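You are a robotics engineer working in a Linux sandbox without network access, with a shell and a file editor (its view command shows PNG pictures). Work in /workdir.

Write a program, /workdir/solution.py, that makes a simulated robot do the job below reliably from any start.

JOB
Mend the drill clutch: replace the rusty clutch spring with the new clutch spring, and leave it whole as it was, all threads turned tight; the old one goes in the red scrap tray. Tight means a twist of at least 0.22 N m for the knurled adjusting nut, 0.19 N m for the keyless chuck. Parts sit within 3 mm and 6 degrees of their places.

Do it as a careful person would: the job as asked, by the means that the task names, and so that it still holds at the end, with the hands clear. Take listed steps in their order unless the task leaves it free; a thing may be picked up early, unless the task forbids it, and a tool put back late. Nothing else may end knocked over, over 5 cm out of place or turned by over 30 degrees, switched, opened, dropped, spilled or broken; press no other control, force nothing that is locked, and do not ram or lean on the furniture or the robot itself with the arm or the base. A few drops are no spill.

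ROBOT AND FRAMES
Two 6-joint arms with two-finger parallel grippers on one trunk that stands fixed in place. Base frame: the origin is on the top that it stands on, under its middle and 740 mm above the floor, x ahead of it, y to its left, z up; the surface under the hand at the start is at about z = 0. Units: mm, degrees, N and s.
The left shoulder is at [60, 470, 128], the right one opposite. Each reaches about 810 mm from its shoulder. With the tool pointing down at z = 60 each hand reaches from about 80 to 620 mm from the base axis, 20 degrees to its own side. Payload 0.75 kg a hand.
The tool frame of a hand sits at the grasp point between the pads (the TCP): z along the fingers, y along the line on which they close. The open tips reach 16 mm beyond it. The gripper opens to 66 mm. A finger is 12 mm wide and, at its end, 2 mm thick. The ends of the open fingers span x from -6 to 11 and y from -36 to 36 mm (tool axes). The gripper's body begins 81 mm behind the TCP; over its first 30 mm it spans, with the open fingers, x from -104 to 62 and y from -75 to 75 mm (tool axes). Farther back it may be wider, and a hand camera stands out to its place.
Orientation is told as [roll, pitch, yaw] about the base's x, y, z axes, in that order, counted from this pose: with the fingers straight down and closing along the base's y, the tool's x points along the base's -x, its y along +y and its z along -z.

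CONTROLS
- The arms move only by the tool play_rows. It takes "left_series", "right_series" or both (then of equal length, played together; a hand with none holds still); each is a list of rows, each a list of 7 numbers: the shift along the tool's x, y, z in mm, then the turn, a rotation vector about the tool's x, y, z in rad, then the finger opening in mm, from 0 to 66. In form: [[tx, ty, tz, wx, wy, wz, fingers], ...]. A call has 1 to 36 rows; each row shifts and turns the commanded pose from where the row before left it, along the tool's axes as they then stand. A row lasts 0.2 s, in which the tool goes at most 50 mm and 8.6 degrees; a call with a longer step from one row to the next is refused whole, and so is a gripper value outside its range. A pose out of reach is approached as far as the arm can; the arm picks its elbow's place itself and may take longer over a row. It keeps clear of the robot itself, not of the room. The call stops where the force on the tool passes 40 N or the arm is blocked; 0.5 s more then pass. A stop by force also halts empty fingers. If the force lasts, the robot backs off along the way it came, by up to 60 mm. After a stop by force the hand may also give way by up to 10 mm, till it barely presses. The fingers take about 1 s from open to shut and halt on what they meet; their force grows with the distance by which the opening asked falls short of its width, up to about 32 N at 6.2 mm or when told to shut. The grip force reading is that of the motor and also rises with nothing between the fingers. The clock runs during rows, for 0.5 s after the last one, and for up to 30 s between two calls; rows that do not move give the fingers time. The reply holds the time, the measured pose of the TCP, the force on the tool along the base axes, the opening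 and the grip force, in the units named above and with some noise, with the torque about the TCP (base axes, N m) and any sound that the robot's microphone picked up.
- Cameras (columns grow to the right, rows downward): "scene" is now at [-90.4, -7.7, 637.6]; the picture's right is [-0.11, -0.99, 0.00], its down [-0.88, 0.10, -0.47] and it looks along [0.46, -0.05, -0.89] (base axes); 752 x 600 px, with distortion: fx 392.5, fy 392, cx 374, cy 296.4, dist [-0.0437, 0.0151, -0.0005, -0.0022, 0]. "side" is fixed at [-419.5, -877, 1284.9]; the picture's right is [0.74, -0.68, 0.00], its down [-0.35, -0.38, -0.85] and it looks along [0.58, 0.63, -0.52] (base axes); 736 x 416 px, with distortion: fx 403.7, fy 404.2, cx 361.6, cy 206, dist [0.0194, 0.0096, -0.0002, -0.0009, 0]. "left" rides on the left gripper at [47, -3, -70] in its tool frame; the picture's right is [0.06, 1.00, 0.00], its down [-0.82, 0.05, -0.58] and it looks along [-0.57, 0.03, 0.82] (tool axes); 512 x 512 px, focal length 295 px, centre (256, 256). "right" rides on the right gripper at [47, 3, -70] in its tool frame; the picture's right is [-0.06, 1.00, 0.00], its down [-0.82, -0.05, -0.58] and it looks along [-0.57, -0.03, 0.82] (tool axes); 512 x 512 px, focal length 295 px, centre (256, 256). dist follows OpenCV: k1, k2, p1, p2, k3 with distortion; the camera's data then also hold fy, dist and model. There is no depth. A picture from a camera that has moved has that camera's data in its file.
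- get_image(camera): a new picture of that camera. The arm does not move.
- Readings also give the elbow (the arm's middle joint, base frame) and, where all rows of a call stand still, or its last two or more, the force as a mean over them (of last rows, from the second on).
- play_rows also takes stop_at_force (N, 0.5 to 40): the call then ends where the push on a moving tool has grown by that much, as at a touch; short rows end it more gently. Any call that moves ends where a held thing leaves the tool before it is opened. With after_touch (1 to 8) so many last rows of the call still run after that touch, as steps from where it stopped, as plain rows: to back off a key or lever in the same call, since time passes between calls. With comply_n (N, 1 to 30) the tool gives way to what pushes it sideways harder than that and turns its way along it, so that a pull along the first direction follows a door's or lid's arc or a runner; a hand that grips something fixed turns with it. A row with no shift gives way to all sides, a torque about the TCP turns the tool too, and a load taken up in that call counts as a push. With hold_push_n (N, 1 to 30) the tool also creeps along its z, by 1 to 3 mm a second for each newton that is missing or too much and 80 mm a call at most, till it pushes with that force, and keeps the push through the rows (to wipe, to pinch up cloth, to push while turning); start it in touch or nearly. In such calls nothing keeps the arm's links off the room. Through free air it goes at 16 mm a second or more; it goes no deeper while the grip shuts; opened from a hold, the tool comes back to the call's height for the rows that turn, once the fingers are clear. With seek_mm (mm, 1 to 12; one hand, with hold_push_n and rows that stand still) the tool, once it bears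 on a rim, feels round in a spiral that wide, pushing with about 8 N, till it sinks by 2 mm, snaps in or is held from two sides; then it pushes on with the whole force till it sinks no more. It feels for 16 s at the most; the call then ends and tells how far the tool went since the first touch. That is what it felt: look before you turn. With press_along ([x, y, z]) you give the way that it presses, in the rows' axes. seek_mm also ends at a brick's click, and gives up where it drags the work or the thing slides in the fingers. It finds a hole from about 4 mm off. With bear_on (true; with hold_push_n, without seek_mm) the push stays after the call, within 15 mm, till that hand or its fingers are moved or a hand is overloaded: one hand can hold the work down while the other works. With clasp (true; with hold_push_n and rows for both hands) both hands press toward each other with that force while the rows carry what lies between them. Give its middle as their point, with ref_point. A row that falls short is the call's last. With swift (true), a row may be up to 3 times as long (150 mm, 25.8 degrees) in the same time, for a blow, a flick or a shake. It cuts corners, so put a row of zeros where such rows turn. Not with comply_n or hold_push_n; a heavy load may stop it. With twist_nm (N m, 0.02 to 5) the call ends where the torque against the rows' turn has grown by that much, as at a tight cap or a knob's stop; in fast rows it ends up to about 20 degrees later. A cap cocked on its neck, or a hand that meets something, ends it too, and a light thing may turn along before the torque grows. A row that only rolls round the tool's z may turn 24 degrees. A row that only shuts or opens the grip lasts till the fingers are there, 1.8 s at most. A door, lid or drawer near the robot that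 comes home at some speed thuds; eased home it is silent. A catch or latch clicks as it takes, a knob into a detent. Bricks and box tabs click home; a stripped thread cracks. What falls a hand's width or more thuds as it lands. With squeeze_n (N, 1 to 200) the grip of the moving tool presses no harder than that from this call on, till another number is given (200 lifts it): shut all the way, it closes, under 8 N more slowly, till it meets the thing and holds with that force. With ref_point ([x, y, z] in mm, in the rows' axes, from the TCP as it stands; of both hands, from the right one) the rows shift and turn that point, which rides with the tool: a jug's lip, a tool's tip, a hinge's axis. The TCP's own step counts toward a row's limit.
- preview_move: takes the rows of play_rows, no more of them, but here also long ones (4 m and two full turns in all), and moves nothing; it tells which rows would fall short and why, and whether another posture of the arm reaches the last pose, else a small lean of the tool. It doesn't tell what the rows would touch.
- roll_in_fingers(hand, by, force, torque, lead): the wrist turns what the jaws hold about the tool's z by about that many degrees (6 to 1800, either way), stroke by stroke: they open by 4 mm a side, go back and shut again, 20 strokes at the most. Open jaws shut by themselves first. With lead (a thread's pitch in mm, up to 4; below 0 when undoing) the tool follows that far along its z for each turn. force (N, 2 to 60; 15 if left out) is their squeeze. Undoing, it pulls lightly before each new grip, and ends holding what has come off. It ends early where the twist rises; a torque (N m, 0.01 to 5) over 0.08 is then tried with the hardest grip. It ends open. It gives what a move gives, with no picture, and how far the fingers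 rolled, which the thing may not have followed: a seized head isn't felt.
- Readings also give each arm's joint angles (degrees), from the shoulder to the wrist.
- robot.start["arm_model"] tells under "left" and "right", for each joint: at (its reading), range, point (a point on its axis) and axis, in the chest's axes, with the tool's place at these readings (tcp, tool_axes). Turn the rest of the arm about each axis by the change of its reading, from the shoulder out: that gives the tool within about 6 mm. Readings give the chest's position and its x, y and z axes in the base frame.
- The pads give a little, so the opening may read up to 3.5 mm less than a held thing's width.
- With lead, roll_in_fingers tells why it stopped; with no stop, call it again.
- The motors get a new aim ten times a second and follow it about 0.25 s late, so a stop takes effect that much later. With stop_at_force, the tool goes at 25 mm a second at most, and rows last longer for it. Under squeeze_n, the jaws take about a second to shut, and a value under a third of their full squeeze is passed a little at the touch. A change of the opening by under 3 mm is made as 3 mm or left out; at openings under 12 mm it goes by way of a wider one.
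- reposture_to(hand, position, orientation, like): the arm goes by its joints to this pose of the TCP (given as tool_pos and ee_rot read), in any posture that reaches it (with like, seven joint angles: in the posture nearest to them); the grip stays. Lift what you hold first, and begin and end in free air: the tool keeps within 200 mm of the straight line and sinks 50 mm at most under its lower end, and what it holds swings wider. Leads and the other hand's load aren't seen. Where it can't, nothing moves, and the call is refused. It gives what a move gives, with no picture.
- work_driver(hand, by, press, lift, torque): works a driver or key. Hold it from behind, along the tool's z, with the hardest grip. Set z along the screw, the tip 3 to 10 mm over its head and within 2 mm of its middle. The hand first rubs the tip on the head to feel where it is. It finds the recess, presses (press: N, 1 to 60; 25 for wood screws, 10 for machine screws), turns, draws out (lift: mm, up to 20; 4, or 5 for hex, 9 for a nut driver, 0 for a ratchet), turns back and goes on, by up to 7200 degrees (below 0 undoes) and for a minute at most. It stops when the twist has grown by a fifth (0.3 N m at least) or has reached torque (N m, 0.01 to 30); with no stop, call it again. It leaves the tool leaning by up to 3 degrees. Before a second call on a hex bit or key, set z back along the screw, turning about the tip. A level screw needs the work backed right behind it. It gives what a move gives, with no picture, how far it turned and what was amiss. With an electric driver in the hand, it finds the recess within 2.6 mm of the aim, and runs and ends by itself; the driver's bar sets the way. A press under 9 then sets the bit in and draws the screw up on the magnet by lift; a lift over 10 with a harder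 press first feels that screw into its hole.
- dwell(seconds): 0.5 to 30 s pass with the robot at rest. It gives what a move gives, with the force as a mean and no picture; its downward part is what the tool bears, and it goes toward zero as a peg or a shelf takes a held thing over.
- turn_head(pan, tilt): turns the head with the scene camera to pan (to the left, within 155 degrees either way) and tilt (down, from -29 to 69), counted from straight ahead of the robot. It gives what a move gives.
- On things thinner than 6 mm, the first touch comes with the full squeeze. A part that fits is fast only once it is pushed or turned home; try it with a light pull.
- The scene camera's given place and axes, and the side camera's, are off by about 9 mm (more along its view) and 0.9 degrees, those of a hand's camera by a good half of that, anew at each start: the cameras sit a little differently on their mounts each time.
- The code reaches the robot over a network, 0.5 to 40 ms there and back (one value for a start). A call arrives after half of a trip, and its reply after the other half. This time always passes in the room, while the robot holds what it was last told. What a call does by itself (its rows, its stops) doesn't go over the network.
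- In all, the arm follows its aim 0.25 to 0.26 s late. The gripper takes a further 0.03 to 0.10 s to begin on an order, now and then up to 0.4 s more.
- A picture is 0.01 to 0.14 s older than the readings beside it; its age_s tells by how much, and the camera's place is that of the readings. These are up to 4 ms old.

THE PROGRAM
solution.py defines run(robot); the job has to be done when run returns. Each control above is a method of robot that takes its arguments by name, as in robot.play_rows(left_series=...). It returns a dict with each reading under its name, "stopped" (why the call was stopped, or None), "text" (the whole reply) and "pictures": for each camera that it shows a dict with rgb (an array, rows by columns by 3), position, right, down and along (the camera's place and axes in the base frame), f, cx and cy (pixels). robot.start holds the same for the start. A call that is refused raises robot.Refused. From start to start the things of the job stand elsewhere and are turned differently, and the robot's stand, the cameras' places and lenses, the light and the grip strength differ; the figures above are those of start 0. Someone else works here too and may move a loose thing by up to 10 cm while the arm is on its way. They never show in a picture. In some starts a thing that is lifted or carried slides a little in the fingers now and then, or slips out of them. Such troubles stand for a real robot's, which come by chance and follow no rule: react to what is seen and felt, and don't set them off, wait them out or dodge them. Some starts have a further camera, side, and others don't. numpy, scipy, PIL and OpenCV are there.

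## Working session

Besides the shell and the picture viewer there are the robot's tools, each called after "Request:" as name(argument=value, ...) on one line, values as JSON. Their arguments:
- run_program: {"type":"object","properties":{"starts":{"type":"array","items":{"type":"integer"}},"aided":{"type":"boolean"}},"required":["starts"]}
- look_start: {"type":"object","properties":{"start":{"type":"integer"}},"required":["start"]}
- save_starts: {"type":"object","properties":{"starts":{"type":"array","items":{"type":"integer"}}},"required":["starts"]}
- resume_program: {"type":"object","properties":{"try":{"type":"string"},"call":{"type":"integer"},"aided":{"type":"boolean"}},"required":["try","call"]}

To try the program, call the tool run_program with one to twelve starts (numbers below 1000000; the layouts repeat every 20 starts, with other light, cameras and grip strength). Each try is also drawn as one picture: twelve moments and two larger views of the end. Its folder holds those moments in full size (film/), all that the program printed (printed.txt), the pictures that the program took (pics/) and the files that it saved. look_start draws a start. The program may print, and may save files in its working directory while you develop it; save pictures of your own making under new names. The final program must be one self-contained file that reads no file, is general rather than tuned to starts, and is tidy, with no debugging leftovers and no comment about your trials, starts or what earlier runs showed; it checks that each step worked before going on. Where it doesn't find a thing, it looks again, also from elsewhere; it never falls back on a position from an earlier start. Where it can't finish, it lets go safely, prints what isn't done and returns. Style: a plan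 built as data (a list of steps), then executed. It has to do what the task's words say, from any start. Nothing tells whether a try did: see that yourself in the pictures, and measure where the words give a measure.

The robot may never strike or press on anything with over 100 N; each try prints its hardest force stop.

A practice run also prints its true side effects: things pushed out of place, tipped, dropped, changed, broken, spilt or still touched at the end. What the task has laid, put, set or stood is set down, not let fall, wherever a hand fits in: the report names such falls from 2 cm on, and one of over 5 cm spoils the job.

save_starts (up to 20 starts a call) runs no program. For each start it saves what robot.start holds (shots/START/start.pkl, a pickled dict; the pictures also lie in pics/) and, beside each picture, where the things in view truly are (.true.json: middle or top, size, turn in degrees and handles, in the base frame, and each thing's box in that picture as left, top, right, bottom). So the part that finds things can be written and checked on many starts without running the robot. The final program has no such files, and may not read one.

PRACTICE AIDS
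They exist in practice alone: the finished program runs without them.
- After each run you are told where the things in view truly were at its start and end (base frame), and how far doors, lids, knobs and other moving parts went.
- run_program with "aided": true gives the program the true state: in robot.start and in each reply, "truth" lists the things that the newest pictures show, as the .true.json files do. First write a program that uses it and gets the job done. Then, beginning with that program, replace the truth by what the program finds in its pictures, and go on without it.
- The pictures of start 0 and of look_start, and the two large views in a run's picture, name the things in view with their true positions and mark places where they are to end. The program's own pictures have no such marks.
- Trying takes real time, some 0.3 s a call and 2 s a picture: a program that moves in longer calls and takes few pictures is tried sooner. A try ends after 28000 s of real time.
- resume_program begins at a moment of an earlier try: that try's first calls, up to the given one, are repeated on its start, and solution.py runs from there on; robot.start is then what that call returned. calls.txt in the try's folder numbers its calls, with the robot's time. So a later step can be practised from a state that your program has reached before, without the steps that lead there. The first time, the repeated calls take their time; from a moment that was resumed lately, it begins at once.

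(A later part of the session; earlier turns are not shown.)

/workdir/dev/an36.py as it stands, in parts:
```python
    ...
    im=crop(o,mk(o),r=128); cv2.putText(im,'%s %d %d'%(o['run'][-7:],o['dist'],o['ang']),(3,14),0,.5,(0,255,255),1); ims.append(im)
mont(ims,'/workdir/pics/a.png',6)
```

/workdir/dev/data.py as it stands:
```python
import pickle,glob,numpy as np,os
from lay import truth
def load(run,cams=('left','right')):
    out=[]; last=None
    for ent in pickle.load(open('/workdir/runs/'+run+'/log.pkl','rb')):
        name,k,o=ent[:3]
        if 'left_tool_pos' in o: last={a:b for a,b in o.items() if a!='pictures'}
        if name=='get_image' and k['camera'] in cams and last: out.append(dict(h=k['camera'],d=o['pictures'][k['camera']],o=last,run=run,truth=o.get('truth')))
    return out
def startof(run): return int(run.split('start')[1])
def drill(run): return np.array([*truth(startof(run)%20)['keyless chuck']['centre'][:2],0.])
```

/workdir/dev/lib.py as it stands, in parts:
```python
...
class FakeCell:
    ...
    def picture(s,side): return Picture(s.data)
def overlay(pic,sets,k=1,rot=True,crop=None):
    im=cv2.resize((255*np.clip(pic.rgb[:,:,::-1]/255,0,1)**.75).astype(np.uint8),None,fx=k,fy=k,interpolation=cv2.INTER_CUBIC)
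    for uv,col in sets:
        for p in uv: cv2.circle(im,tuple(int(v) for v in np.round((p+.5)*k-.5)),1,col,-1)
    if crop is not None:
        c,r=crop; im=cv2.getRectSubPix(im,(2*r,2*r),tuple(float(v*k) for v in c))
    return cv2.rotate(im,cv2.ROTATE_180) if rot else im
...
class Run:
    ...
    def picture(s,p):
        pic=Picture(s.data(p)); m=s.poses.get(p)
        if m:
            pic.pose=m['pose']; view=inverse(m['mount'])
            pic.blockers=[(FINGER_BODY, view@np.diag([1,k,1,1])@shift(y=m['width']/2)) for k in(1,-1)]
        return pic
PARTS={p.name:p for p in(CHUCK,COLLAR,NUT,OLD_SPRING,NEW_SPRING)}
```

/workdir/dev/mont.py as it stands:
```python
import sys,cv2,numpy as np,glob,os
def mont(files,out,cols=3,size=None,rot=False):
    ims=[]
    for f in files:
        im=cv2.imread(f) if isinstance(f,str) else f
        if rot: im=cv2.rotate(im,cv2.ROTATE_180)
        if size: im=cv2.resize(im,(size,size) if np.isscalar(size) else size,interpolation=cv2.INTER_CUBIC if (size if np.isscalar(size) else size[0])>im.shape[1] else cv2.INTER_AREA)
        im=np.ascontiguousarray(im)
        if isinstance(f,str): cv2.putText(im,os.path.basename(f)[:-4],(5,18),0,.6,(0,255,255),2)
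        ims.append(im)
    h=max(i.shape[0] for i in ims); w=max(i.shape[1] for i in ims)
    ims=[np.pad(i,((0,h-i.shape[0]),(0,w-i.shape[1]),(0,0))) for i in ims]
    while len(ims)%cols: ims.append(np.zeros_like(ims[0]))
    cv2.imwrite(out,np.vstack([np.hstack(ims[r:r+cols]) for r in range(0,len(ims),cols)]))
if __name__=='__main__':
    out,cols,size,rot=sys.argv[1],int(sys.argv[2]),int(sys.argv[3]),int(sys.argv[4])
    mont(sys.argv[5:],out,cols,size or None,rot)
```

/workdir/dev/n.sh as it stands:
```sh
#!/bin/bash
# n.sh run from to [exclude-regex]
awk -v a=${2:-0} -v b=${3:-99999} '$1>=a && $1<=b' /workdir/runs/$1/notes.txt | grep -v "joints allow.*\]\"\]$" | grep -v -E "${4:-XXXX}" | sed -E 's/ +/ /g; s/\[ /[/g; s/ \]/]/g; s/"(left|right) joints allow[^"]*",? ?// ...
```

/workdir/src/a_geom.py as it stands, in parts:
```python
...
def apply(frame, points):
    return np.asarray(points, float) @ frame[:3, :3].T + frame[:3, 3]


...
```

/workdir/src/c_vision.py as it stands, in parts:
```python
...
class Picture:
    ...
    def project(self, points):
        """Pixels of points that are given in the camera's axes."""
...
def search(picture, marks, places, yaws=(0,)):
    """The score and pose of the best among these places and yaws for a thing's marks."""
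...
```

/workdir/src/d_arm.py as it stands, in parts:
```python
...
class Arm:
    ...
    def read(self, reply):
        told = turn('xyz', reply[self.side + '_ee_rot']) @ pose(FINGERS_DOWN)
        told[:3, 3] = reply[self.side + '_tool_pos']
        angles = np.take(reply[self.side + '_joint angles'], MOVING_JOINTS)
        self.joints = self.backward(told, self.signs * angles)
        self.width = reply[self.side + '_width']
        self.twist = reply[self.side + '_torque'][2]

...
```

Request:
run_program(starts=[1,2,4,7,9,15], aided=true)

```text
start 1: the program ran to its end; ended at 645 s after 444 calls; force stops 0; side effects: none; picture: runs/029_start1/film.png
truly, at the start (base frame, mm): clutch spring middle [220.0, 87.0, 12.0], turned -72.0 degrees; clutch collar middle [280.0, -100.0, 154.0], turned -90.0 degrees; keyless chuck middle [280.0, -100.0, 206.0], turned -90.0 degrees; red scrap tray top [290.0, -300.0, 4.0], turned -90.0 degrees; scrap tray middle [290.0, -300.0, 13.0], turned -90.0 degrees
truly, at the end (base frame, mm): clutch spring middle [280.0, -100.0, 148.0], turned 3.0 degrees; knurled adjusting nut middle [280.0, -100.0, 162.0], turned -83.0 degrees; clutch collar middle [464.0, -303.0, 20.0], turned -64.0 degrees; keyless chuck middle [104.0, -184.0, 32.0], turned 94.0 degrees; rusty clutch spring middle [289.0, -301.0, 12.0], turned -110.0 degrees; red scrap tray top [290.0, -300.0, 4.0], turned -90.0 degrees; scrap tray middle [290.0, -300.0, 13.0], turned -90.0 degrees
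Setback: test drop.
Setback: test drop.
Setback: test drop.
Setback: test drop.
Setback: test drop.
Setback: the adjusting nut did not find its place on the spindle.
Setback: the adjusting nut did not find its place on the spindle.
Setback: the adjusting nut did not find its place on the spindle.
Setback: the adjusting nut did not find its place on the spindle.
Setback: the adjusting nut did not find its place on the spindle.
Setback: the adjusting nut did not find its place on the spindle.
Setback: the adjusting nut does not lie in its place on the spindle.
Could not put the nut on: it went wrong again and again.
Not done: put the nut on; screw the nut tight; put the collar on; press the collar home; put the chuck on; screw the chuck tight.
clock 645.4 calls 444 pics 101 cpu 42

start 2: the program ran to its end; ended at 307 s after 196 calls; force stops 0; side effects: none; picture: runs/029_start2/film.png
truly, at the start (base frame, mm): clutch spring middle [220.0, 258.0, 12.0], turned -108.0 degrees; clutch collar middle [180.0, 100.0, 154.0], turned -90.0 degrees; keyless chuck middle [180.0, 100.0, 206.0], turned -90.0 degrees; red scrap tray top [190.0, -100.0, 4.0], turned -90.0 degrees; leaflet middle [454.0, 416.0, 133.0], turned -91.0 degrees; spares tray middle [220.0, 258.0, 6.0], turned -108.0 degrees
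truly, at the end (base frame, mm): clutch spring middle [220.0, 258.0, 12.0], turned -108.0 degrees; knurled adjusting nut middle [28.0, 82.0, 6.0], turned -89.0 degrees; clutch collar middle [86.0, 244.0, 20.0], turned -94.0 degrees; keyless chuck middle [5.0, 190.0, 32.0], turned 103.0 degrees; rusty clutch spring middle [180.0, 100.0, 148.0], turned -90.0 degrees; red scrap tray top [190.0, -100.0, 4.0], turned -90.0 degrees; leaflet middle [454.0, 416.0, 133.0], turned -91.0 degrees; spares tray middle [220.0, 258.0, 6.0], turned -108.0 degrees
Setback: test drop.
Setback: the chuck is no longer where it was.
Setback: test drop.
Setback: test drop.
Setback: the left hand finds no room at the adjusting nut.
Setback: the left hand finds no room at the adjusting nut.
Setback: the left hand finds no room at the adjusting nut.
Setback: the left hand finds no room at the adjusting nut.
Setback: the left hand finds no room at the adjusting nut.
Setback: the left hand finds no room at the adjusting nut.
Setback: the left hand finds no room at the adjusting nut.
Could not set the nut aside: it went wrong again and again.
Not done: set the nut aside; put the rusty spring in the scrap tray; put the new spring on; put the nut on; screw the nut tight; put the collar on; press the collar home; put the chuck on; screw the chuck tight.
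clock 307.0 calls 196 pics 40 cpu 18

start 4: the program ran to its end; ended at 796 s after 507 calls; force stops 0; side effects: none; picture: runs/029_start4/film.png
truly, at the start (base frame, mm): clutch spring middle [240.0, 191.0, 12.0], turned -65.0 degrees; clutch collar middle [280.0, 0.0, 154.0], turned -90.0 degrees; keyless chuck middle [280.0, 0.0, 206.0], turned -90.0 degrees; red scrap tray top [290.0, -200.0, 4.0], turned -90.0 degrees; leaflet middle [482.0, 367.0, 133.0], turned -91.0 degrees; scrap tray middle [290.0, -200.0, 13.0], turned -90.0 degrees; spares tray middle [240.0, 191.0, 6.0], turned -65.0 degrees
truly, at the end (base frame, mm): clutch spring middle [280.0, 1.0, 148.0], turned -169.0 degrees; clutch collar middle [280.0, 0.0, 154.0], turned -86.0 degrees; keyless chuck middle [280.0, 0.0, 206.0], turned 54.0 degrees; rusty clutch spring middle [289.0, -203.0, 12.0], turned -130.0 degrees; red scrap tray top [290.0, -200.0, 4.0], turned -90.0 degrees; leaflet middle [482.0, 367.0, 133.0], turned -91.0 degrees; spares tray middle [240.0, 191.0, 6.0], turned -65.0 degrees; scrap tray middle [290.0, -200.0, 13.0], turned -90.0 degrees
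Setback: test drop.
Setback: test drop.
Setback: test drop.
Setback: test drop.
Setback: test drop.
Setback: the adjusting nut is no longer where it was.
The new spring is in, the drill is whole and tight, and the old spring is scrapped.
clock 796.0 calls 507 pics 98 cpu 40

start 7: the program ran to its end; ended at 582 s after 387 calls; force stops 1, the hardest at 40 N; side effects: none; picture: runs/029_start7/film.png
truly, at the start (base frame, mm): clutch spring middle [275.0, 213.0, 12.0], turned -60.0 degrees; clutch collar middle [180.0, 50.0, 154.0], turned -90.0 degrees; keyless chuck middle [180.0, 50.0, 206.0], turned -90.0 degrees; red scrap tray top [190.0, -150.0, 4.0], turned -90.0 degrees; spares tray middle [275.0, 213.0, 6.0], turned -60.0 degrees; leaflet middle [511.0, 344.0, 133.0], turned -101.0 degrees
truly, at the end (base frame, mm): clutch spring middle [275.0, 213.0, 12.0], turned -60.0 degrees; knurled adjusting nut middle [-15.0, 119.0, 6.0], turned -7.0 degrees; clutch collar middle [-44.0, 275.0, 20.0], turned -71.0 degrees; keyless chuck middle [74.0, 236.0, 32.0], turned -66.0 degrees; rusty clutch spring middle [180.0, 50.0, 148.0], turned -90.0 degrees; red scrap tray top [190.0, -150.0, 4.0], turned -90.0 degrees; leaflet middle [511.0, 344.0, 133.0], turned -101.0 degrees; spares tray middle [275.0, 213.0, 6.0], turned -60.0 degrees
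Setback: test drop.
Setback: the chuck is no longer where it was.
Setback: the left arm was stopped: stopped in row 5 (left hand): the held thing left the tool; the commanded pose is now the measured one.
Setback: test drop.
Setback: test drop.
Setback: the fingers missed the adjusting nut.
Setback: the left hand finds no room at the adjusting nut.
Setback: the left hand finds no room at the adjusting nut.
Setback: the left hand finds no room at the adjusting nut.
Setback: the left hand finds no room at the adjusting nut.
Setback: the left hand finds no room at the adjusting nut.
Setback: the left hand finds no room at the adjusting nut.
Could not set the nut aside: it went wrong again and again.
Not done: set the nut aside; put the rusty spring in the scrap tray; put the new spring on; put the nut on; screw the nut tight; put the collar on; press the collar home; put the chuck on; screw the chuck tight.
clock 582.3 calls 387 pics 91 cpu 37

start 9: the program ran to its end; ended at 534 s after 337 calls; force stops 0; side effects: none; picture: runs/029_start9/film.png
truly, at the start (base frame, mm): clutch spring middle [151.0, 64.0, 12.0], turned -75.0 degrees; clutch collar middle [180.0, -100.0, 154.0], turned -90.0 degrees; keyless chuck middle [180.0, -100.0, 206.0], turned -90.0 degrees; red scrap tray top [190.0, -300.0, 4.0], turned -90.0 degrees; leaflet middle [412.0, 230.0, 133.0], turned -87.0 degrees; scrap tray middle [190.0, -300.0, 13.0], turned -90.0 degrees
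truly, at the end (base frame, mm): clutch spring middle [130.0, -103.0, 18.0], turned -74.0 degrees; knurled adjusting nut middle [377.0, -462.0, 6.0], turned -147.0 degrees; clutch collar middle [378.0, -305.0, 20.0], turned -157.0 degrees; keyless chuck middle [3.0, -208.0, 32.0], turned 36.0 degrees; rusty clutch spring middle [190.0, -302.0, 12.0], turned 114.0 degrees; red scrap tray top [190.0, -300.0, 4.0], turned -90.0 degrees; leaflet middle [412.0, 230.0, 133.0], turned -87.0 degrees; scrap tray middle [190.0, -300.0, 13.0], turned -90.0 degrees
Setback: test drop.
Setback: test drop.
Setback: test drop.
Setback: test drop.
Setback: test drop.
Setback: the right hand finds no room at the new spring.
Setback: the right hand finds no room at the new spring.
Setback: the right hand finds no room at the new spring.
Setback: the right hand finds no room at the new spring.
Setback: the right hand finds no room at the new spring.
Setback: the right hand finds no room at the new spring.
Could not put the new spring on: it went wrong again and again.
Not done: put the new spring on; put the nut on; screw the nut tight; put the collar on; press the collar home; put the chuck on; screw the chuck tight.
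clock 534.0 calls 337 pics 81 cpu 40

start 15: the program ran to its end; ended at 443 s after 292 calls; force stops 0; side effects: none; picture: runs/029_start15/film.png
truly, at the start (base frame, mm): clutch spring middle [138.0, 169.0, 12.0], turned -65.0 degrees; clutch collar middle [230.0, 0.0, 154.0], turned -90.0 degrees; keyless chuck middle [230.0, 0.0, 206.0], turned -90.0 degrees; red scrap tray top [240.0, -200.0, 4.0], turned -90.0 degrees; leaflet middle [527.0, 317.0, 133.0], turned -79.0 degrees; scrap tray middle [240.0, -200.0, 13.0], turned -90.0 degrees
truly, at the end (base frame, mm): clutch spring middle [-34.0, 76.0, 8.0], turned 6.0 degrees; knurled adjusting nut middle [18.0, 285.0, 6.0], turned -29.0 degrees; clutch collar middle [256.0, 329.0, 20.0], turned -28.0 degrees; keyless chuck middle [309.0, 187.0, 32.0], turned 9.0 degrees; rusty clutch spring middle [239.0, -201.0, 12.0], turned -11.0 degrees; red scrap tray top [240.0, -200.0, 4.0], turned -90.0 degrees; leaflet middle [527.0, 317.0, 133.0], turned -79.0 degrees; scrap tray middle [240.0, -200.0, 13.0], turned -90.0 degrees
Setback: test drop.
Setback: test drop.
Setback: test drop.
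Setback: test drop.
Setback: test drop.
Setback: the left hand finds no room at the new spring.
Setback: the left hand finds no room at the new spring.
Setback: the left hand finds no room at the new spring.
Setback: the left hand finds no room at the new spring.
Setback: the left hand finds no room at the new spring.
Setback: the left hand finds no room at the new spring.
Could not put the new spring on: it went wrong again and again.
Not done: put the new spring on; put the nut on; screw the nut tight; put the collar on; press the collar home; put the chuck on; screw the chuck tight.
clock 443.1 calls 292 pics 65 cpu 26
```

```bash
cd /workdir; grep -n "=====\|MISHAP" runs/029_start1/notes.txt | cut -c1-100 | tail -9; W=200 dev/n.sh 029_start1 545 590 'drill [0-9]|finger fix|tray |settle'; W=200 dev/n.sh 029_start1 630 650 'drill [0-9]|finger fix|tray |settle'; grep "TRUTH knurled" runs/029_start4/notes.txt | tail -22 | head -8| cut -c1-150
```

```text
525: 509.2 c317 p72  MISHAP test drop
566: 543.9 c343 p80  ===== put the nut on
619: 576.8 c370 p87  MISHAP the adjusting nut did not find its place on the spindle
644: 587.1 c382 p89  MISHAP the adjusting nut did not find its place on the spindle
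669: 597.9 c394 p91  MISHAP the adjusting nut did not find its place on the spindle
698: 609.7 c408 p93  MISHAP the adjusting nut did not find its place on the spindle
721: 619.6 c419 p95  MISHAP the adjusting nut did not find its place on the spindle
742: 628.5 c429 p97  MISHAP the adjusting nut did not find its place on the spindle
766: 638.4 c442 p100 MISHAP the adjusting nut does not lie in its place on the spindle
 548.7 c344 p80 move right 20 [303.2 -469.9 308.7] miss [0.3 0.4 -1.3] [-0.2 -0. -0.2 0.1 0.2 0.1]
 552.1 c345 p80 move left 14 [347.4 212.6 204.] miss [-2.2 0.9 1.] [0.2 0.5 -0.5 0.1 0.1 -0.4]
 552.1 c346 p81 spot adjusting nut 1.00 [389. 168.4 2.]
 552.1 c346 p81 resting adjusting nut [1.73, 1.15]
 552.1 c346 p81 found adjusting nut 1.93 [389. 166.9 6.] 0.00 0.00
 552.1 c346 p81 roomiest 9.60 3.00 [390.9 164.9 3.2] roll 0.00 lean -24.00
 555.3 c347 p81 move left 11 [390.8 165.5 35.4] miss [-0.1 0.5 -1.6] [0. -0.1 -0.1 0.3 0.2 -0.6]
 555.3 c348 p82 spot adjusting nut 0.98 [393. 170.9 2.]
 555.3 c348 p82 resting adjusting nut [1.68, 1.03]
 555.3 c348 p82 found adjusting nut 1.88 [391.5 169.4 6.] 0.00 0.00
 556.6 c349 p82 fingers 59.60 59.40 [390.7 166.2 34.8]
 557.3 c351 p83 match adjusting nut 0.60 [391.5 169.4 0.] [392.1 170.1 0.]
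 558.5 c352 p83 move left 2 [393.1 168.3 7.6] miss [-0.8 0.2 2.4] [0.1 0.5 -0.2 0.1 -0.2 0.2]
 558.5 c353 p84 match adjusting nut 0.66 [392.1 170.1 0.] [390.9 171.5 2.7]
 563.2 c358 p84 TRUTH clutch spring [280.0, -100.0, 148.0] [140.0, 156.0] tilt 0 yaw 4.00
 563.2 c358 p84 TRUTH knurled adjusting nut [375.0, 163.0, 6.0] [0.0, 12.0] tilt 180 yaw -56.00
 563.2 c358 p84 fingers 0 38.50 [388.3 164.1 7.5]
 564.5 c359 p84 TRUTH knurled adjusting nut [375.0, 165.0, 29.0] [23.0, 35.0] tilt 180 yaw -56.00
 564.5 c359 p84 move left 4 [385.9 169.1 26.2] miss [0.1 2.3 -1.5] [-0.3 0. -0.4 -0.2 0.2 0.5]
 564.5 c360 p85 hold adjusting nut 0.67 0.68 [4.1 -0. 20.5] change [1.8 -0. -1.] -1.37
 568.9 c361 p85 TRUTH knurled adjusting nut [275.0, -105.0, 200.0] [193.0, 206.0] tilt 179 yaw -81.00
 568.9 c361 p85 move left 17 [268.2 -97.1 193.3] miss [-3.8 -0.1 -3.7] [0.4 0.3 -1.1 0.2 0.4 -0.1]
 568.9 c362 p86 TRUTH rusty clutch spring [289.0, -301.0, 12.0] [4.0, 20.0] tilt 0 yaw -110.00
 568.9 c362 p86 hold adjusting nut 0.62 0.62 [4.2 0.1 20.5] change [-0. 0.1 -0.] -0.02
 570.1 c363 p86 TRUTH knurled adjusting nut [279.0, -106.0, 200.0] [193.0, 206.0] tilt 179 yaw -80.00
 570.1 c364 p87 hold adjusting nut 0.63 0.63 [3.9 -0. 20.9] change [0.4 -0. -0.3] -0.02
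 571.4 c365 p87 TRUTH knurled adjusting nut [278.0, -105.0, 196.0] [190.0, 203.0] tilt 179 yaw -80.00
 572.7 c366 p87 TRUTH knurled adjusting nut [279.0, -105.0, 184.0] [177.0, 190.0] tilt 179 yaw -80.00
 572.7 c366 p87 move left 4 [272.2 -97.2 177.] miss [0.2 -0.2 3.] [0. 0.1 0.3 0.2 -0.1 -0.1]
 573.5 c367 p87 TRUTH knurled adjusting nut [278.0, -104.0, 179.0] [172.0, 185.0] tilt 178 yaw -80.00
 574.4 c368 p87 TRUTH knurled adjusting nut [279.0, -103.0, 170.0] [164.0, 177.0] tilt 178 yaw -80.00
 574.4 c368 p87 move left 2 [273.2 -95.2 163.5] miss [1.2 1.8 -2.5] [-0.1 0.1 -0.6 0.1 0.1 -0.]
 575.1 c369 p87 move left 1 [273.2 -95. 163.2] miss [1.2 2. -2.8] [-0.1 -0.2 0.1 0.1 -0.5 -0.]
 576.8 c370 p87 TRUTH knurled adjusting nut [279.0, -104.0, 197.0] [190.0, 203.0] tilt 178 yaw -80.00
 576.8 c370 p87 move left 6 [272.2 -96.3 189.5] miss [0.2 0.7 -1.5] [-0. -0.5 0.8 -0. -0.8 -0.]
 576.8 c370 p87 MISHAP the adjusting nut did not find its place on the spindle
 577.7 c371 p87 TRUTH knurled adjusting nut [279.0, -104.0, 196.0] [190.0, 203.0] tilt 178 yaw -80.00
 577.7 c371 p87 fingers 66.00 65.80 [300.8 -470.2 308.5]
 578.5 c372 p87 TRUTH knurled adjusting nut [279.0, -106.0, 206.0] [199.0, 212.0] tilt 179 yaw -80.00
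 578.5 c372 p87 move left 1 [272.2 -97.9 198.9] miss [0.2 -0.9 1.9] [0.1 -0.4 1. 0.2 -0.4 -0.1]
 578.5 c373 p88 hold adjusting nut 0.62 0.62 [3.9 0.2 20.9] change [-0. 0.2 0.] -0.00
 579.7 c374 p88 TRUTH knurled adjusting nut [278.0, -104.0, 199.0] [193.0, 206.0] tilt 179 yaw -80.00
 579.7 c375 p89 hold adjusting nut 0.62 0.62 [3.5 0.2 21.5] change [0.6 0.2 -0.3] -0.65
 580.9 c376 p89 TRUTH knurled adjusting nut [279.0, -104.0, 198.0] [192.0, 205.0] tilt 179 yaw -80.00
 582.2 c377 p89 TRUTH knurled adjusting nut [278.0, -104.0, 179.0] [172.0, 186.0] tilt 178 yaw -80.00
 582.2 c377 p89 move left 4 [272. -97.1 172.] miss [-0. -0.1 -2.] [-0. -0.1 -0.1 -0.1 0.1 -0.]
 583.0 c378 p89 TRUTH knurled adjusting nut [279.0, -104.0, 185.0] [178.0, 192.0] tilt 178 yaw -80.00
 583.7 c379 p89 TRUTH knurled adjusting nut [278.0, -104.0, 179.0] [173.0, 186.0] tilt 178 yaw -81.00
 584.6 c380 p89 TRUTH knurled adjusting nut [279.0, -103.0, 171.0] [164.0, 177.0] tilt 177 yaw -81.00
 584.6 c380 p89 move left 2 [272.6 -96.2 163.1] miss [0.6 0.8 -2.9] [-0.1 0.1 -0.6 0. 0.3 0.1]
 585.4 c381 p89 TRUTH knurled adjusting nut [279.0, -102.0, 170.0] [163.0, 177.0] tilt 177 yaw -80.00
 585.4 c381 p89 move left 1 [273.4 -95.3 162.5] miss [1.4 1.7 -3.5] [-0.2 0.1 -0.7 0. 0.2 0.1]
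 587.1 c382 p89 TRUTH knurled adjusting nut [278.0, -104.0, 191.0] [184.0, 197.0] tilt 178 yaw -80.00
 587.1 c382 p89 move left 6 [271.8 -96.5 183.5] miss [-0.2 0.5 -7.5] [0. 0. -1.4 0. 0.7 -0.2]
 587.1 c382 p89 MISHAP the adjusting nut did not find its place on the spindle
 588.0 c383 p89 TRUTH knurled adjusting nut [277.0, -103.0, 204.0] [198.0, 211.0] tilt 179 yaw -80.00
 588.0 c383 p89 move left 2 [271.4 -95.7 197.2] miss [-0.6 1.3 0.2] [0. -0. 0.2 0.1 -0.5 -0.1]
 588.0 c384 p90 hold adjusting nut 0.63 0.63 [3.7 -0. 21.] change [-0.4 -0. 0.3] 0.65
 589.2 c385 p90 TRUTH knurled adjusting nut [278.0, -104.0, 199.0] [192.0, 205.0] tilt 179 yaw -80.00
 590.0 c386 p90 TRUTH knurled adjusting nut [279.0, -105.0, 196.0] [190.0, 203.0] tilt 179 yaw -80.00
 590.0 c387 p91 hold adjusting nut 0.61 0.61 [4. 0.2 20.9] change [-0.3 0.2 0.] 0.02
 630.6 c432 p98 TRUTH knurled adjusting nut [278.0, -103.0, 200.0] [194.0, 207.0] tilt 178 yaw -80.00
 631.4 c433 p98 TRUTH knurled adjusting nut [278.0, -104.0, 195.0] [188.0, 202.0] tilt 178 yaw -80.00
 631.4 c434 p99 hold adjusting nut 0.60 0.60 [4.3 -0. 20.5] change [-0.4 -0. 0.3] 1.30
 632.6 c435 p99 TRUTH knurled adjusting nut [278.0, -104.0, 199.0] [193.0, 206.0] tilt 179 yaw -81.00
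 634.2 c436 p99 TRUTH knurled adjusting nut [278.0, -104.0, 180.0] [174.0, 187.0] tilt 179 yaw -81.00
 634.2 c436 p99 move left 5 [271.7 -96.9 174.3] miss [-0.3 0.1 0.3] [0.1 0.1 -0.2 0.1 0.2 -0.1]
 634.9 c437 p99 TRUTH knurled adjusting nut [278.0, -104.0, 179.0] [172.0, 185.0] tilt 179 yaw -81.00
 635.9 c438 p99 TRUTH knurled adjusting nut [278.0, -103.0, 171.0] [164.0, 177.0] tilt 179 yaw -81.00
 635.9 c438 p99 move left 2 [272. -95.9 164.6] miss [0. 1.1 -1.4] [0. 0.1 -0.4 0.1 0.1 -0.2]
 636.6 c439 p99 move left 1 [272.2 -95.9 164.7] miss [0.2 1.1 -1.3] [-0.1 0.2 -0.6 -0. 0.3 0.2]
 638.4 c441 p99 TRUTH knurled adjusting nut [280.0, -100.0, 162.0] [156.0, 168.0] tilt 180 yaw -83.00
 638.4 c441 p99 fingers 59.60 59.60 [272.5 -97.4 168.3]
 638.4 c442 p100 match adjusting nut 0.45 [272. -97. 168.] [274.5 -93.7 154.7]
 638.4 c442 p100 MISHAP the adjusting nut does not lie in its place on the spindle
 639.6 c443 p100 fingers 66.00 65.60 [272.4 -97.2 168.5]
 645.4 c444 p100 move left 26 [302.5 468.4 308.6] miss [-0.5 -1.1 -1.4] [0.2 0.1 -0.4 -0.1 0.2 -0.2]
 322.7 c186 p34      TRUTH knurled adjusting nut [236.0, 360.0, 54.0] [47.0, 61.0] tilt 2 yaw 20.00
 324.7 c188 p35      TRUTH knurled adjusting nut [238.0, 359.0, 16.0] [9.0, 23.0] tilt 1 yaw 20.00
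 326.1 c189 p35      TRUTH knurled adjusting nut [236.0, 360.0, 7.0] [0.0, 13.0] tilt 2 yaw 20.00
 326.8 c190 p35      TRUTH knurled adjusting nut [236.0, 360.0, 7.0] [0.0, 13.0] tilt 1 yaw 20.00
 327.9 c191 p35      TRUTH knurled adjusting nut [236.0, 360.0, 6.0] [0.0, 12.0] tilt 0 yaw 20.00
 499.9 c301 p67      TRUTH knurled adjusting nut [287.0, 353.0, 6.0] [0.0, 12.0] tilt 0 yaw 29.00
 512.8 c313 p72      TRUTH knurled adjusting nut [285.0, 352.0, 6.0] [0.0, 12.0] tilt 0 yaw 29.00
 514.1 c314 p72      TRUTH knurled adjusting nut [286.0, 353.0, 30.0] [24.0, 37.0] tilt 0 yaw 29.00
```

```bash
cd /workdir/dev; cat > an37.py <<'EOF'
from lib import *
ims=[]
for run,ps in [a.split(':') for a in sys.argv[1:]]:
  R=Run(run)
  for p in map(int,ps.split(',')):
    pic=R.picture(p); sh=[(n,T) for q,n,T,_ in R.show if q==p]
    n,T=sh[-1]; c=pic.project(apply(T,PARTS[n].middle)); d=np.linalg.norm(T[:3,3]); k=170/(295*(PARTS[n].radius+10)/d)
    im=np.ascontiguousarray(overlay(pic,[],k=k,crop=(c,190))); cv2.putText(im,'%s:%d'%(run,p),(3,14),0,.5,(0,255,255),1); ims.append(im)
mont(ims,'/workdir/pics/a.png',4)
EOF
python3 an37.py 029_start1:83,84,85,86 029_start4:71,72,73,74
```

```text
(no output)
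```

View /workdir/pics/a.png

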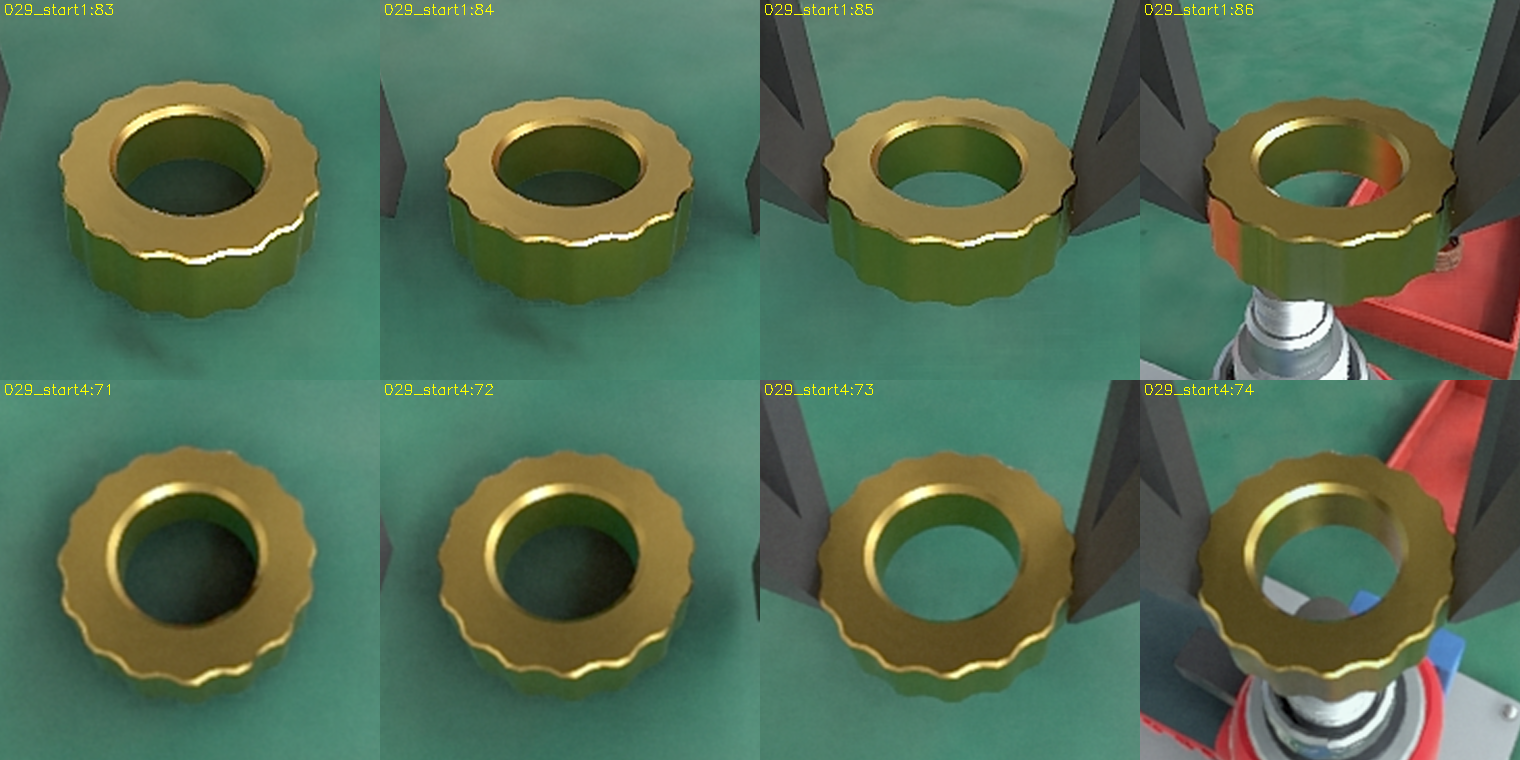

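```bash
cd /workdir; W=200 dev/n.sh 029_start1 548 590 'TRUTH|tray |settle|move|spot|resting|MISHAP'; cp solution.py /tmp/keep.py; cat > solution.py <<'EOF'
import numpy as np
from scipy.spatial.transform import Rotation as Ro
def run(robot):
    r=robot.start
    def nut(r): return [t for t in r['truth'] if 'nut' in t['name']][0]
    def go(d,n):
        R=Ro.from_euler('xyz',r['left_ee_rot'],degrees=True).as_matrix()@np.diag([-1,1,-1])
        return robot.play_rows(left_series=[[*(R.T@np.array(d,float)/n),0,0,0,0]]*n+[[0]*7])
    r=robot.dwell(seconds=0.5)
    for k in range(14):
        c=np.array(nut(r)['centre']); print(c,nut(r)['tilt'],r['left_force'],[l for l in r['text'].splitlines() if 'heard' in l])
        r=go([.6*(280-c[0]),.6*(-100-c[1]),0 if k<2 else -4 if c[2]>169 else 0],2)
EOF
```

```text
 552.1 c346 p81 drill 26 26 err [-2. -0.1 -2.3] 0.58deg
 552.1 c346 p81 found adjusting nut 1.93 [389. 166.9 6.] 0.00 0.00
 552.1 c346 p81 roomiest 9.60 3.00 [390.9 164.9 3.2] roll 0.00 lean -24.00
 555.3 c348 p82 drill 0 14 err [0. -0. -0.] 0.00deg
 555.3 c348 p82 found adjusting nut 1.88 [391.5 169.4 6.] 0.00 0.00
 556.6 c349 p82 fingers 59.60 59.40 [390.7 166.2 34.8]
 557.3 c351 p83 drill 0 9 err [0. 0. -0.] 0.00deg
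 557.3 c351 p83 match adjusting nut 0.60 [391.5 169.4 0.] [392.1 170.1 0.]
 558.5 c353 p84 drill 0 10 err [0. -0. -0.] 0.00deg
 558.5 c353 p84 match adjusting nut 0.66 [392.1 170.1 0.] [390.9 171.5 2.7]
 563.2 c358 p84 fingers 0 38.50 [388.3 164.1 7.5]
 564.5 c360 p85 drill 0 0 err [0. -0. -0.] 0.00deg
 564.5 c360 p85 hold adjusting nut 0.67 0.68 [4.1 -0. 20.5] change [1.8 -0. -1.] -1.37
 568.9 c362 p86 drill 35 35 err [-1.6 -6.1 -1.1] 0.29deg
 568.9 c362 p86 hold adjusting nut 0.62 0.62 [4.2 0.1 20.5] change [-0. 0.1 -0.] -0.02
 570.1 c364 p87 drill 37 37 err [-2. -5.7 -1.3] 0.31deg
 570.1 c364 p87 hold adjusting nut 0.63 0.63 [3.9 -0. 20.9] change [0.4 -0. -0.3] -0.02
 577.7 c371 p87 fingers 66.00 65.80 [300.8 -470.2 308.5]
 578.5 c373 p88 drill 36 36 err [-1.1 -5. -1.3] 0.28deg
 578.5 c373 p88 hold adjusting nut 0.62 0.62 [3.9 0.2 20.9] change [-0. 0.2 0.] -0.00
 579.7 c375 p89 drill 37 37 err [0. -5.4 -0.5] 0.36deg
 579.7 c375 p89 hold adjusting nut 0.62 0.62 [3.5 0.2 21.5] change [0.6 0.2 -0.3] -0.65
 588.0 c384 p90 drill 37 37 err [-2.1 -5.8 -1.6] 0.35deg
 588.0 c384 p90 hold adjusting nut 0.63 0.63 [3.7 -0. 21.] change [-0.4 -0. 0.3] 0.65
 590.0 c387 p91 drill 36 36 err [-1.7 -6.5 -1.5] 0.31deg
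 590.0 c387 p91 hold adjusting nut 0.61 0.61 [4. 0.2 20.9] change [-0.3 0.2 0.] 0.02
```

Request:
resume_program(try="029_start1", call=365, aided=true)

```text
start 1: the program crashed; ended at 572 s after 1 calls; force stops 0; side effects: rw nut is still touched; picture: runs/030_start1/film.png
truly, at the start (base frame, mm): clutch spring middle [220.0, 87.0, 12.0], turned -72.0 degrees; clutch collar middle [280.0, -100.0, 154.0], turned -90.0 degrees; keyless chuck middle [280.0, -100.0, 206.0], turned -90.0 degrees; red scrap tray top [290.0, -300.0, 4.0], turned -90.0 degrees; scrap tray middle [290.0, -300.0, 13.0], turned -90.0 degrees
truly, at the end (base frame, mm): clutch spring middle [280.0, -100.0, 148.0], turned 4.0 degrees; clutch collar middle [464.0, -303.0, 20.0], turned -64.0 degrees; keyless chuck middle [104.0, -184.0, 32.0], turned 94.0 degrees; rusty clutch spring middle [289.0, -301.0, 12.0], turned -110.0 degrees; red scrap tray top [290.0, -300.0, 4.0], turned -90.0 degrees; scrap tray middle [290.0, -300.0, 13.0], turned -90.0 degrees; spares tray middle [220.0, 87.0, 6.0], turned -72.0 degrees; leaflet middle [635.0, 88.0, 133.0], turned -89.0 degrees
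Traceback (most recent call last):
  File "solution.py", line 11, in run
    c=np.array(nut(r)['centre']); print(c,nut(r)['tilt'],r['left_force'],[l for l in r['text'].splitlines() if 'heard' in l])
               ~~~^^^
  File "solution.py", line 5, in nut
    def nut(r): return [t for t in r['truth'] if 'nut' in t['name']][0]
                       ~~~~~~~~~~~~~~~~~~~~~~~~~~~~~~~~~~~~~~~~~~~~~^^^
IndexError: list index out of range
```

```bash
cd /workdir; python3 - <<'EOF'
s=open('solution.py').read()
s=s.replace("    r=robot.dwell(seconds=0.5)\n","    r=robot.get_image(camera='left'); r=robot.dwell(seconds=0.5)\n")
open('solution.py','w').write(s)
import re,glob,numpy as np
D=[]
for f in glob.glob('runs/02[5-9]_*/notes.txt'):
    for l in open(f):
        m=re.search(r'drill (\d+) (\d+) err \[(.*)\] ([\d.]+)deg',l)
        if m: D.append([int(m[1]),int(m[2]),np.linalg.norm(np.array(m[3].split(),float)[:2]),float(m[4])])
D=np.array(D)
for a,b in (1,15),(15,20),(20,30),(30,41),(41,60),(60,100),(100,999):
    d=D[(D[:,0]>=a)&(D[:,0]<b)]; g=d[d[:,0]>.75*d[:,1]]; print(a,b,len(d),len(g),np.percentile(g[:,2],[50,90,100]).round(1) if len(g) else '',np.percentile(g[:,3],[50,90,100]).round(1) if len(g) else '')
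EOF
```

```text
1 15 32 29 [0.9 3.5 4.9] [0.4 1.1 1.8]
15 20 64 61 [1.4 3.8 7.5] [0.5 1.  2.3]
20 30 82 72 [ 2.1  5.8 10.5] [0.5 1.  2.2]
30 41 99 93 [2.3 6.1 7.9] [0.4 1.  1.8]
41 60 105 98 [2.2 5.1 8.9] [0.5 1.  1.7]
60 100 212 208 [ 2.  19.7 64. ] [0.4 1.9 9.6]
100 999 656 656 [ 0.3  1.6 40.1] [ 0.1  0.3 11.6]
```

Request:
resume_program(try="029_start1", call=365, aided=true)

```text
start 1: the program ran to its end; ended at 588 s after 16 calls; force stops 0; side effects: rw nut is still touched; picture: runs/031_start1/film.png
truly, at the start (base frame, mm): clutch spring middle [220.0, 87.0, 12.0], turned -72.0 degrees; clutch collar middle [280.0, -100.0, 154.0], turned -90.0 degrees; keyless chuck middle [280.0, -100.0, 206.0], turned -90.0 degrees; red scrap tray top [290.0, -300.0, 4.0], turned -90.0 degrees; scrap tray middle [290.0, -300.0, 13.0], turned -90.0 degrees
truly, at the end (base frame, mm): clutch spring middle [280.0, -100.0, 148.0], turned 4.0 degrees; knurled adjusting nut middle [280.0, -100.0, 168.0], turned -80.0 degrees; clutch collar middle [464.0, -303.0, 20.0], turned -64.0 degrees; keyless chuck middle [104.0, -184.0, 32.0], turned 94.0 degrees; rusty clutch spring middle [289.0, -301.0, 12.0], turned -110.0 degrees; red scrap tray top [290.0, -300.0, 4.0], turned -90.0 degrees; spares tray middle [220.0, 87.0, 6.0], turned -72.0 degrees; scrap tray middle [290.0, -300.0, 13.0], turned -90.0 degrees; leaflet middle [635.0, 88.0, 133.0], turned -89.0 degrees
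[ 278. -105.  196.] 179 [-3.5, 10.7, -2.9] []
[ 278. -104.  188.] 178 [5.5, -16.3, 4.5] []
[ 280. -102.  180.] 177 [8.7, -23.7, 4.1] []
[ 281. -101.  175.] 177 [8.5, -23.6, 5.1] []
[ 281. -101.  173.] 178 [9.0, -21.5, 4.8] []
[ 280. -100.  169.] 178 [8.8, -22.2, 4.4] []
[280. -99. 169.] 178 [8.3, -21.2, 4.7] []
[280. -99. 170.] 178 [2.0, -3.6, -2.7] []
[ 281. -100.  169.] 178 [7.0, -17.3, 3.5] []
[ 281. -100.  168.] 178 [7.1, -19.2, 4.6] []
[ 280. -100.  168.] 178 [6.3, -18.5, 4.1] []
[ 280. -100.  168.] 178 [6.4, -18.0, 3.4] []
[ 280. -100.  168.] 178 [6.6, -16.4, 3.1] []
[ 280. -100.  168.] 178 [5.9, -14.9, 2.3] []
```

```bash
cd /workdir/dev; grep -E "(match|hold) collar" ../runs/029_start4/notes.txt | awk '{print $3,$4,$6}' | tr '\n' ';'; P=$(grep -E "(match|hold) collar" ../runs/029_start4/notes.txt | awk '{print substr($3,2)}' | sed -n '1p;2p;3p;4p;7p;9p;12p;14p' | paste -sd,); python3 an37.py 029_start4:$P
```

```text
p17 match 0.50;p18 hold 0.59;p21 match 0.74;p22 match 0.80;p23 hold 0.80;p24 hold 0.77;p25 match 0.71;p81 match 0.56;p82 match 0.60;p83 hold 0.58;p84 hold 0.61;p85 hold 0.61;p86 match 0.57;p87 match 0.54;
```

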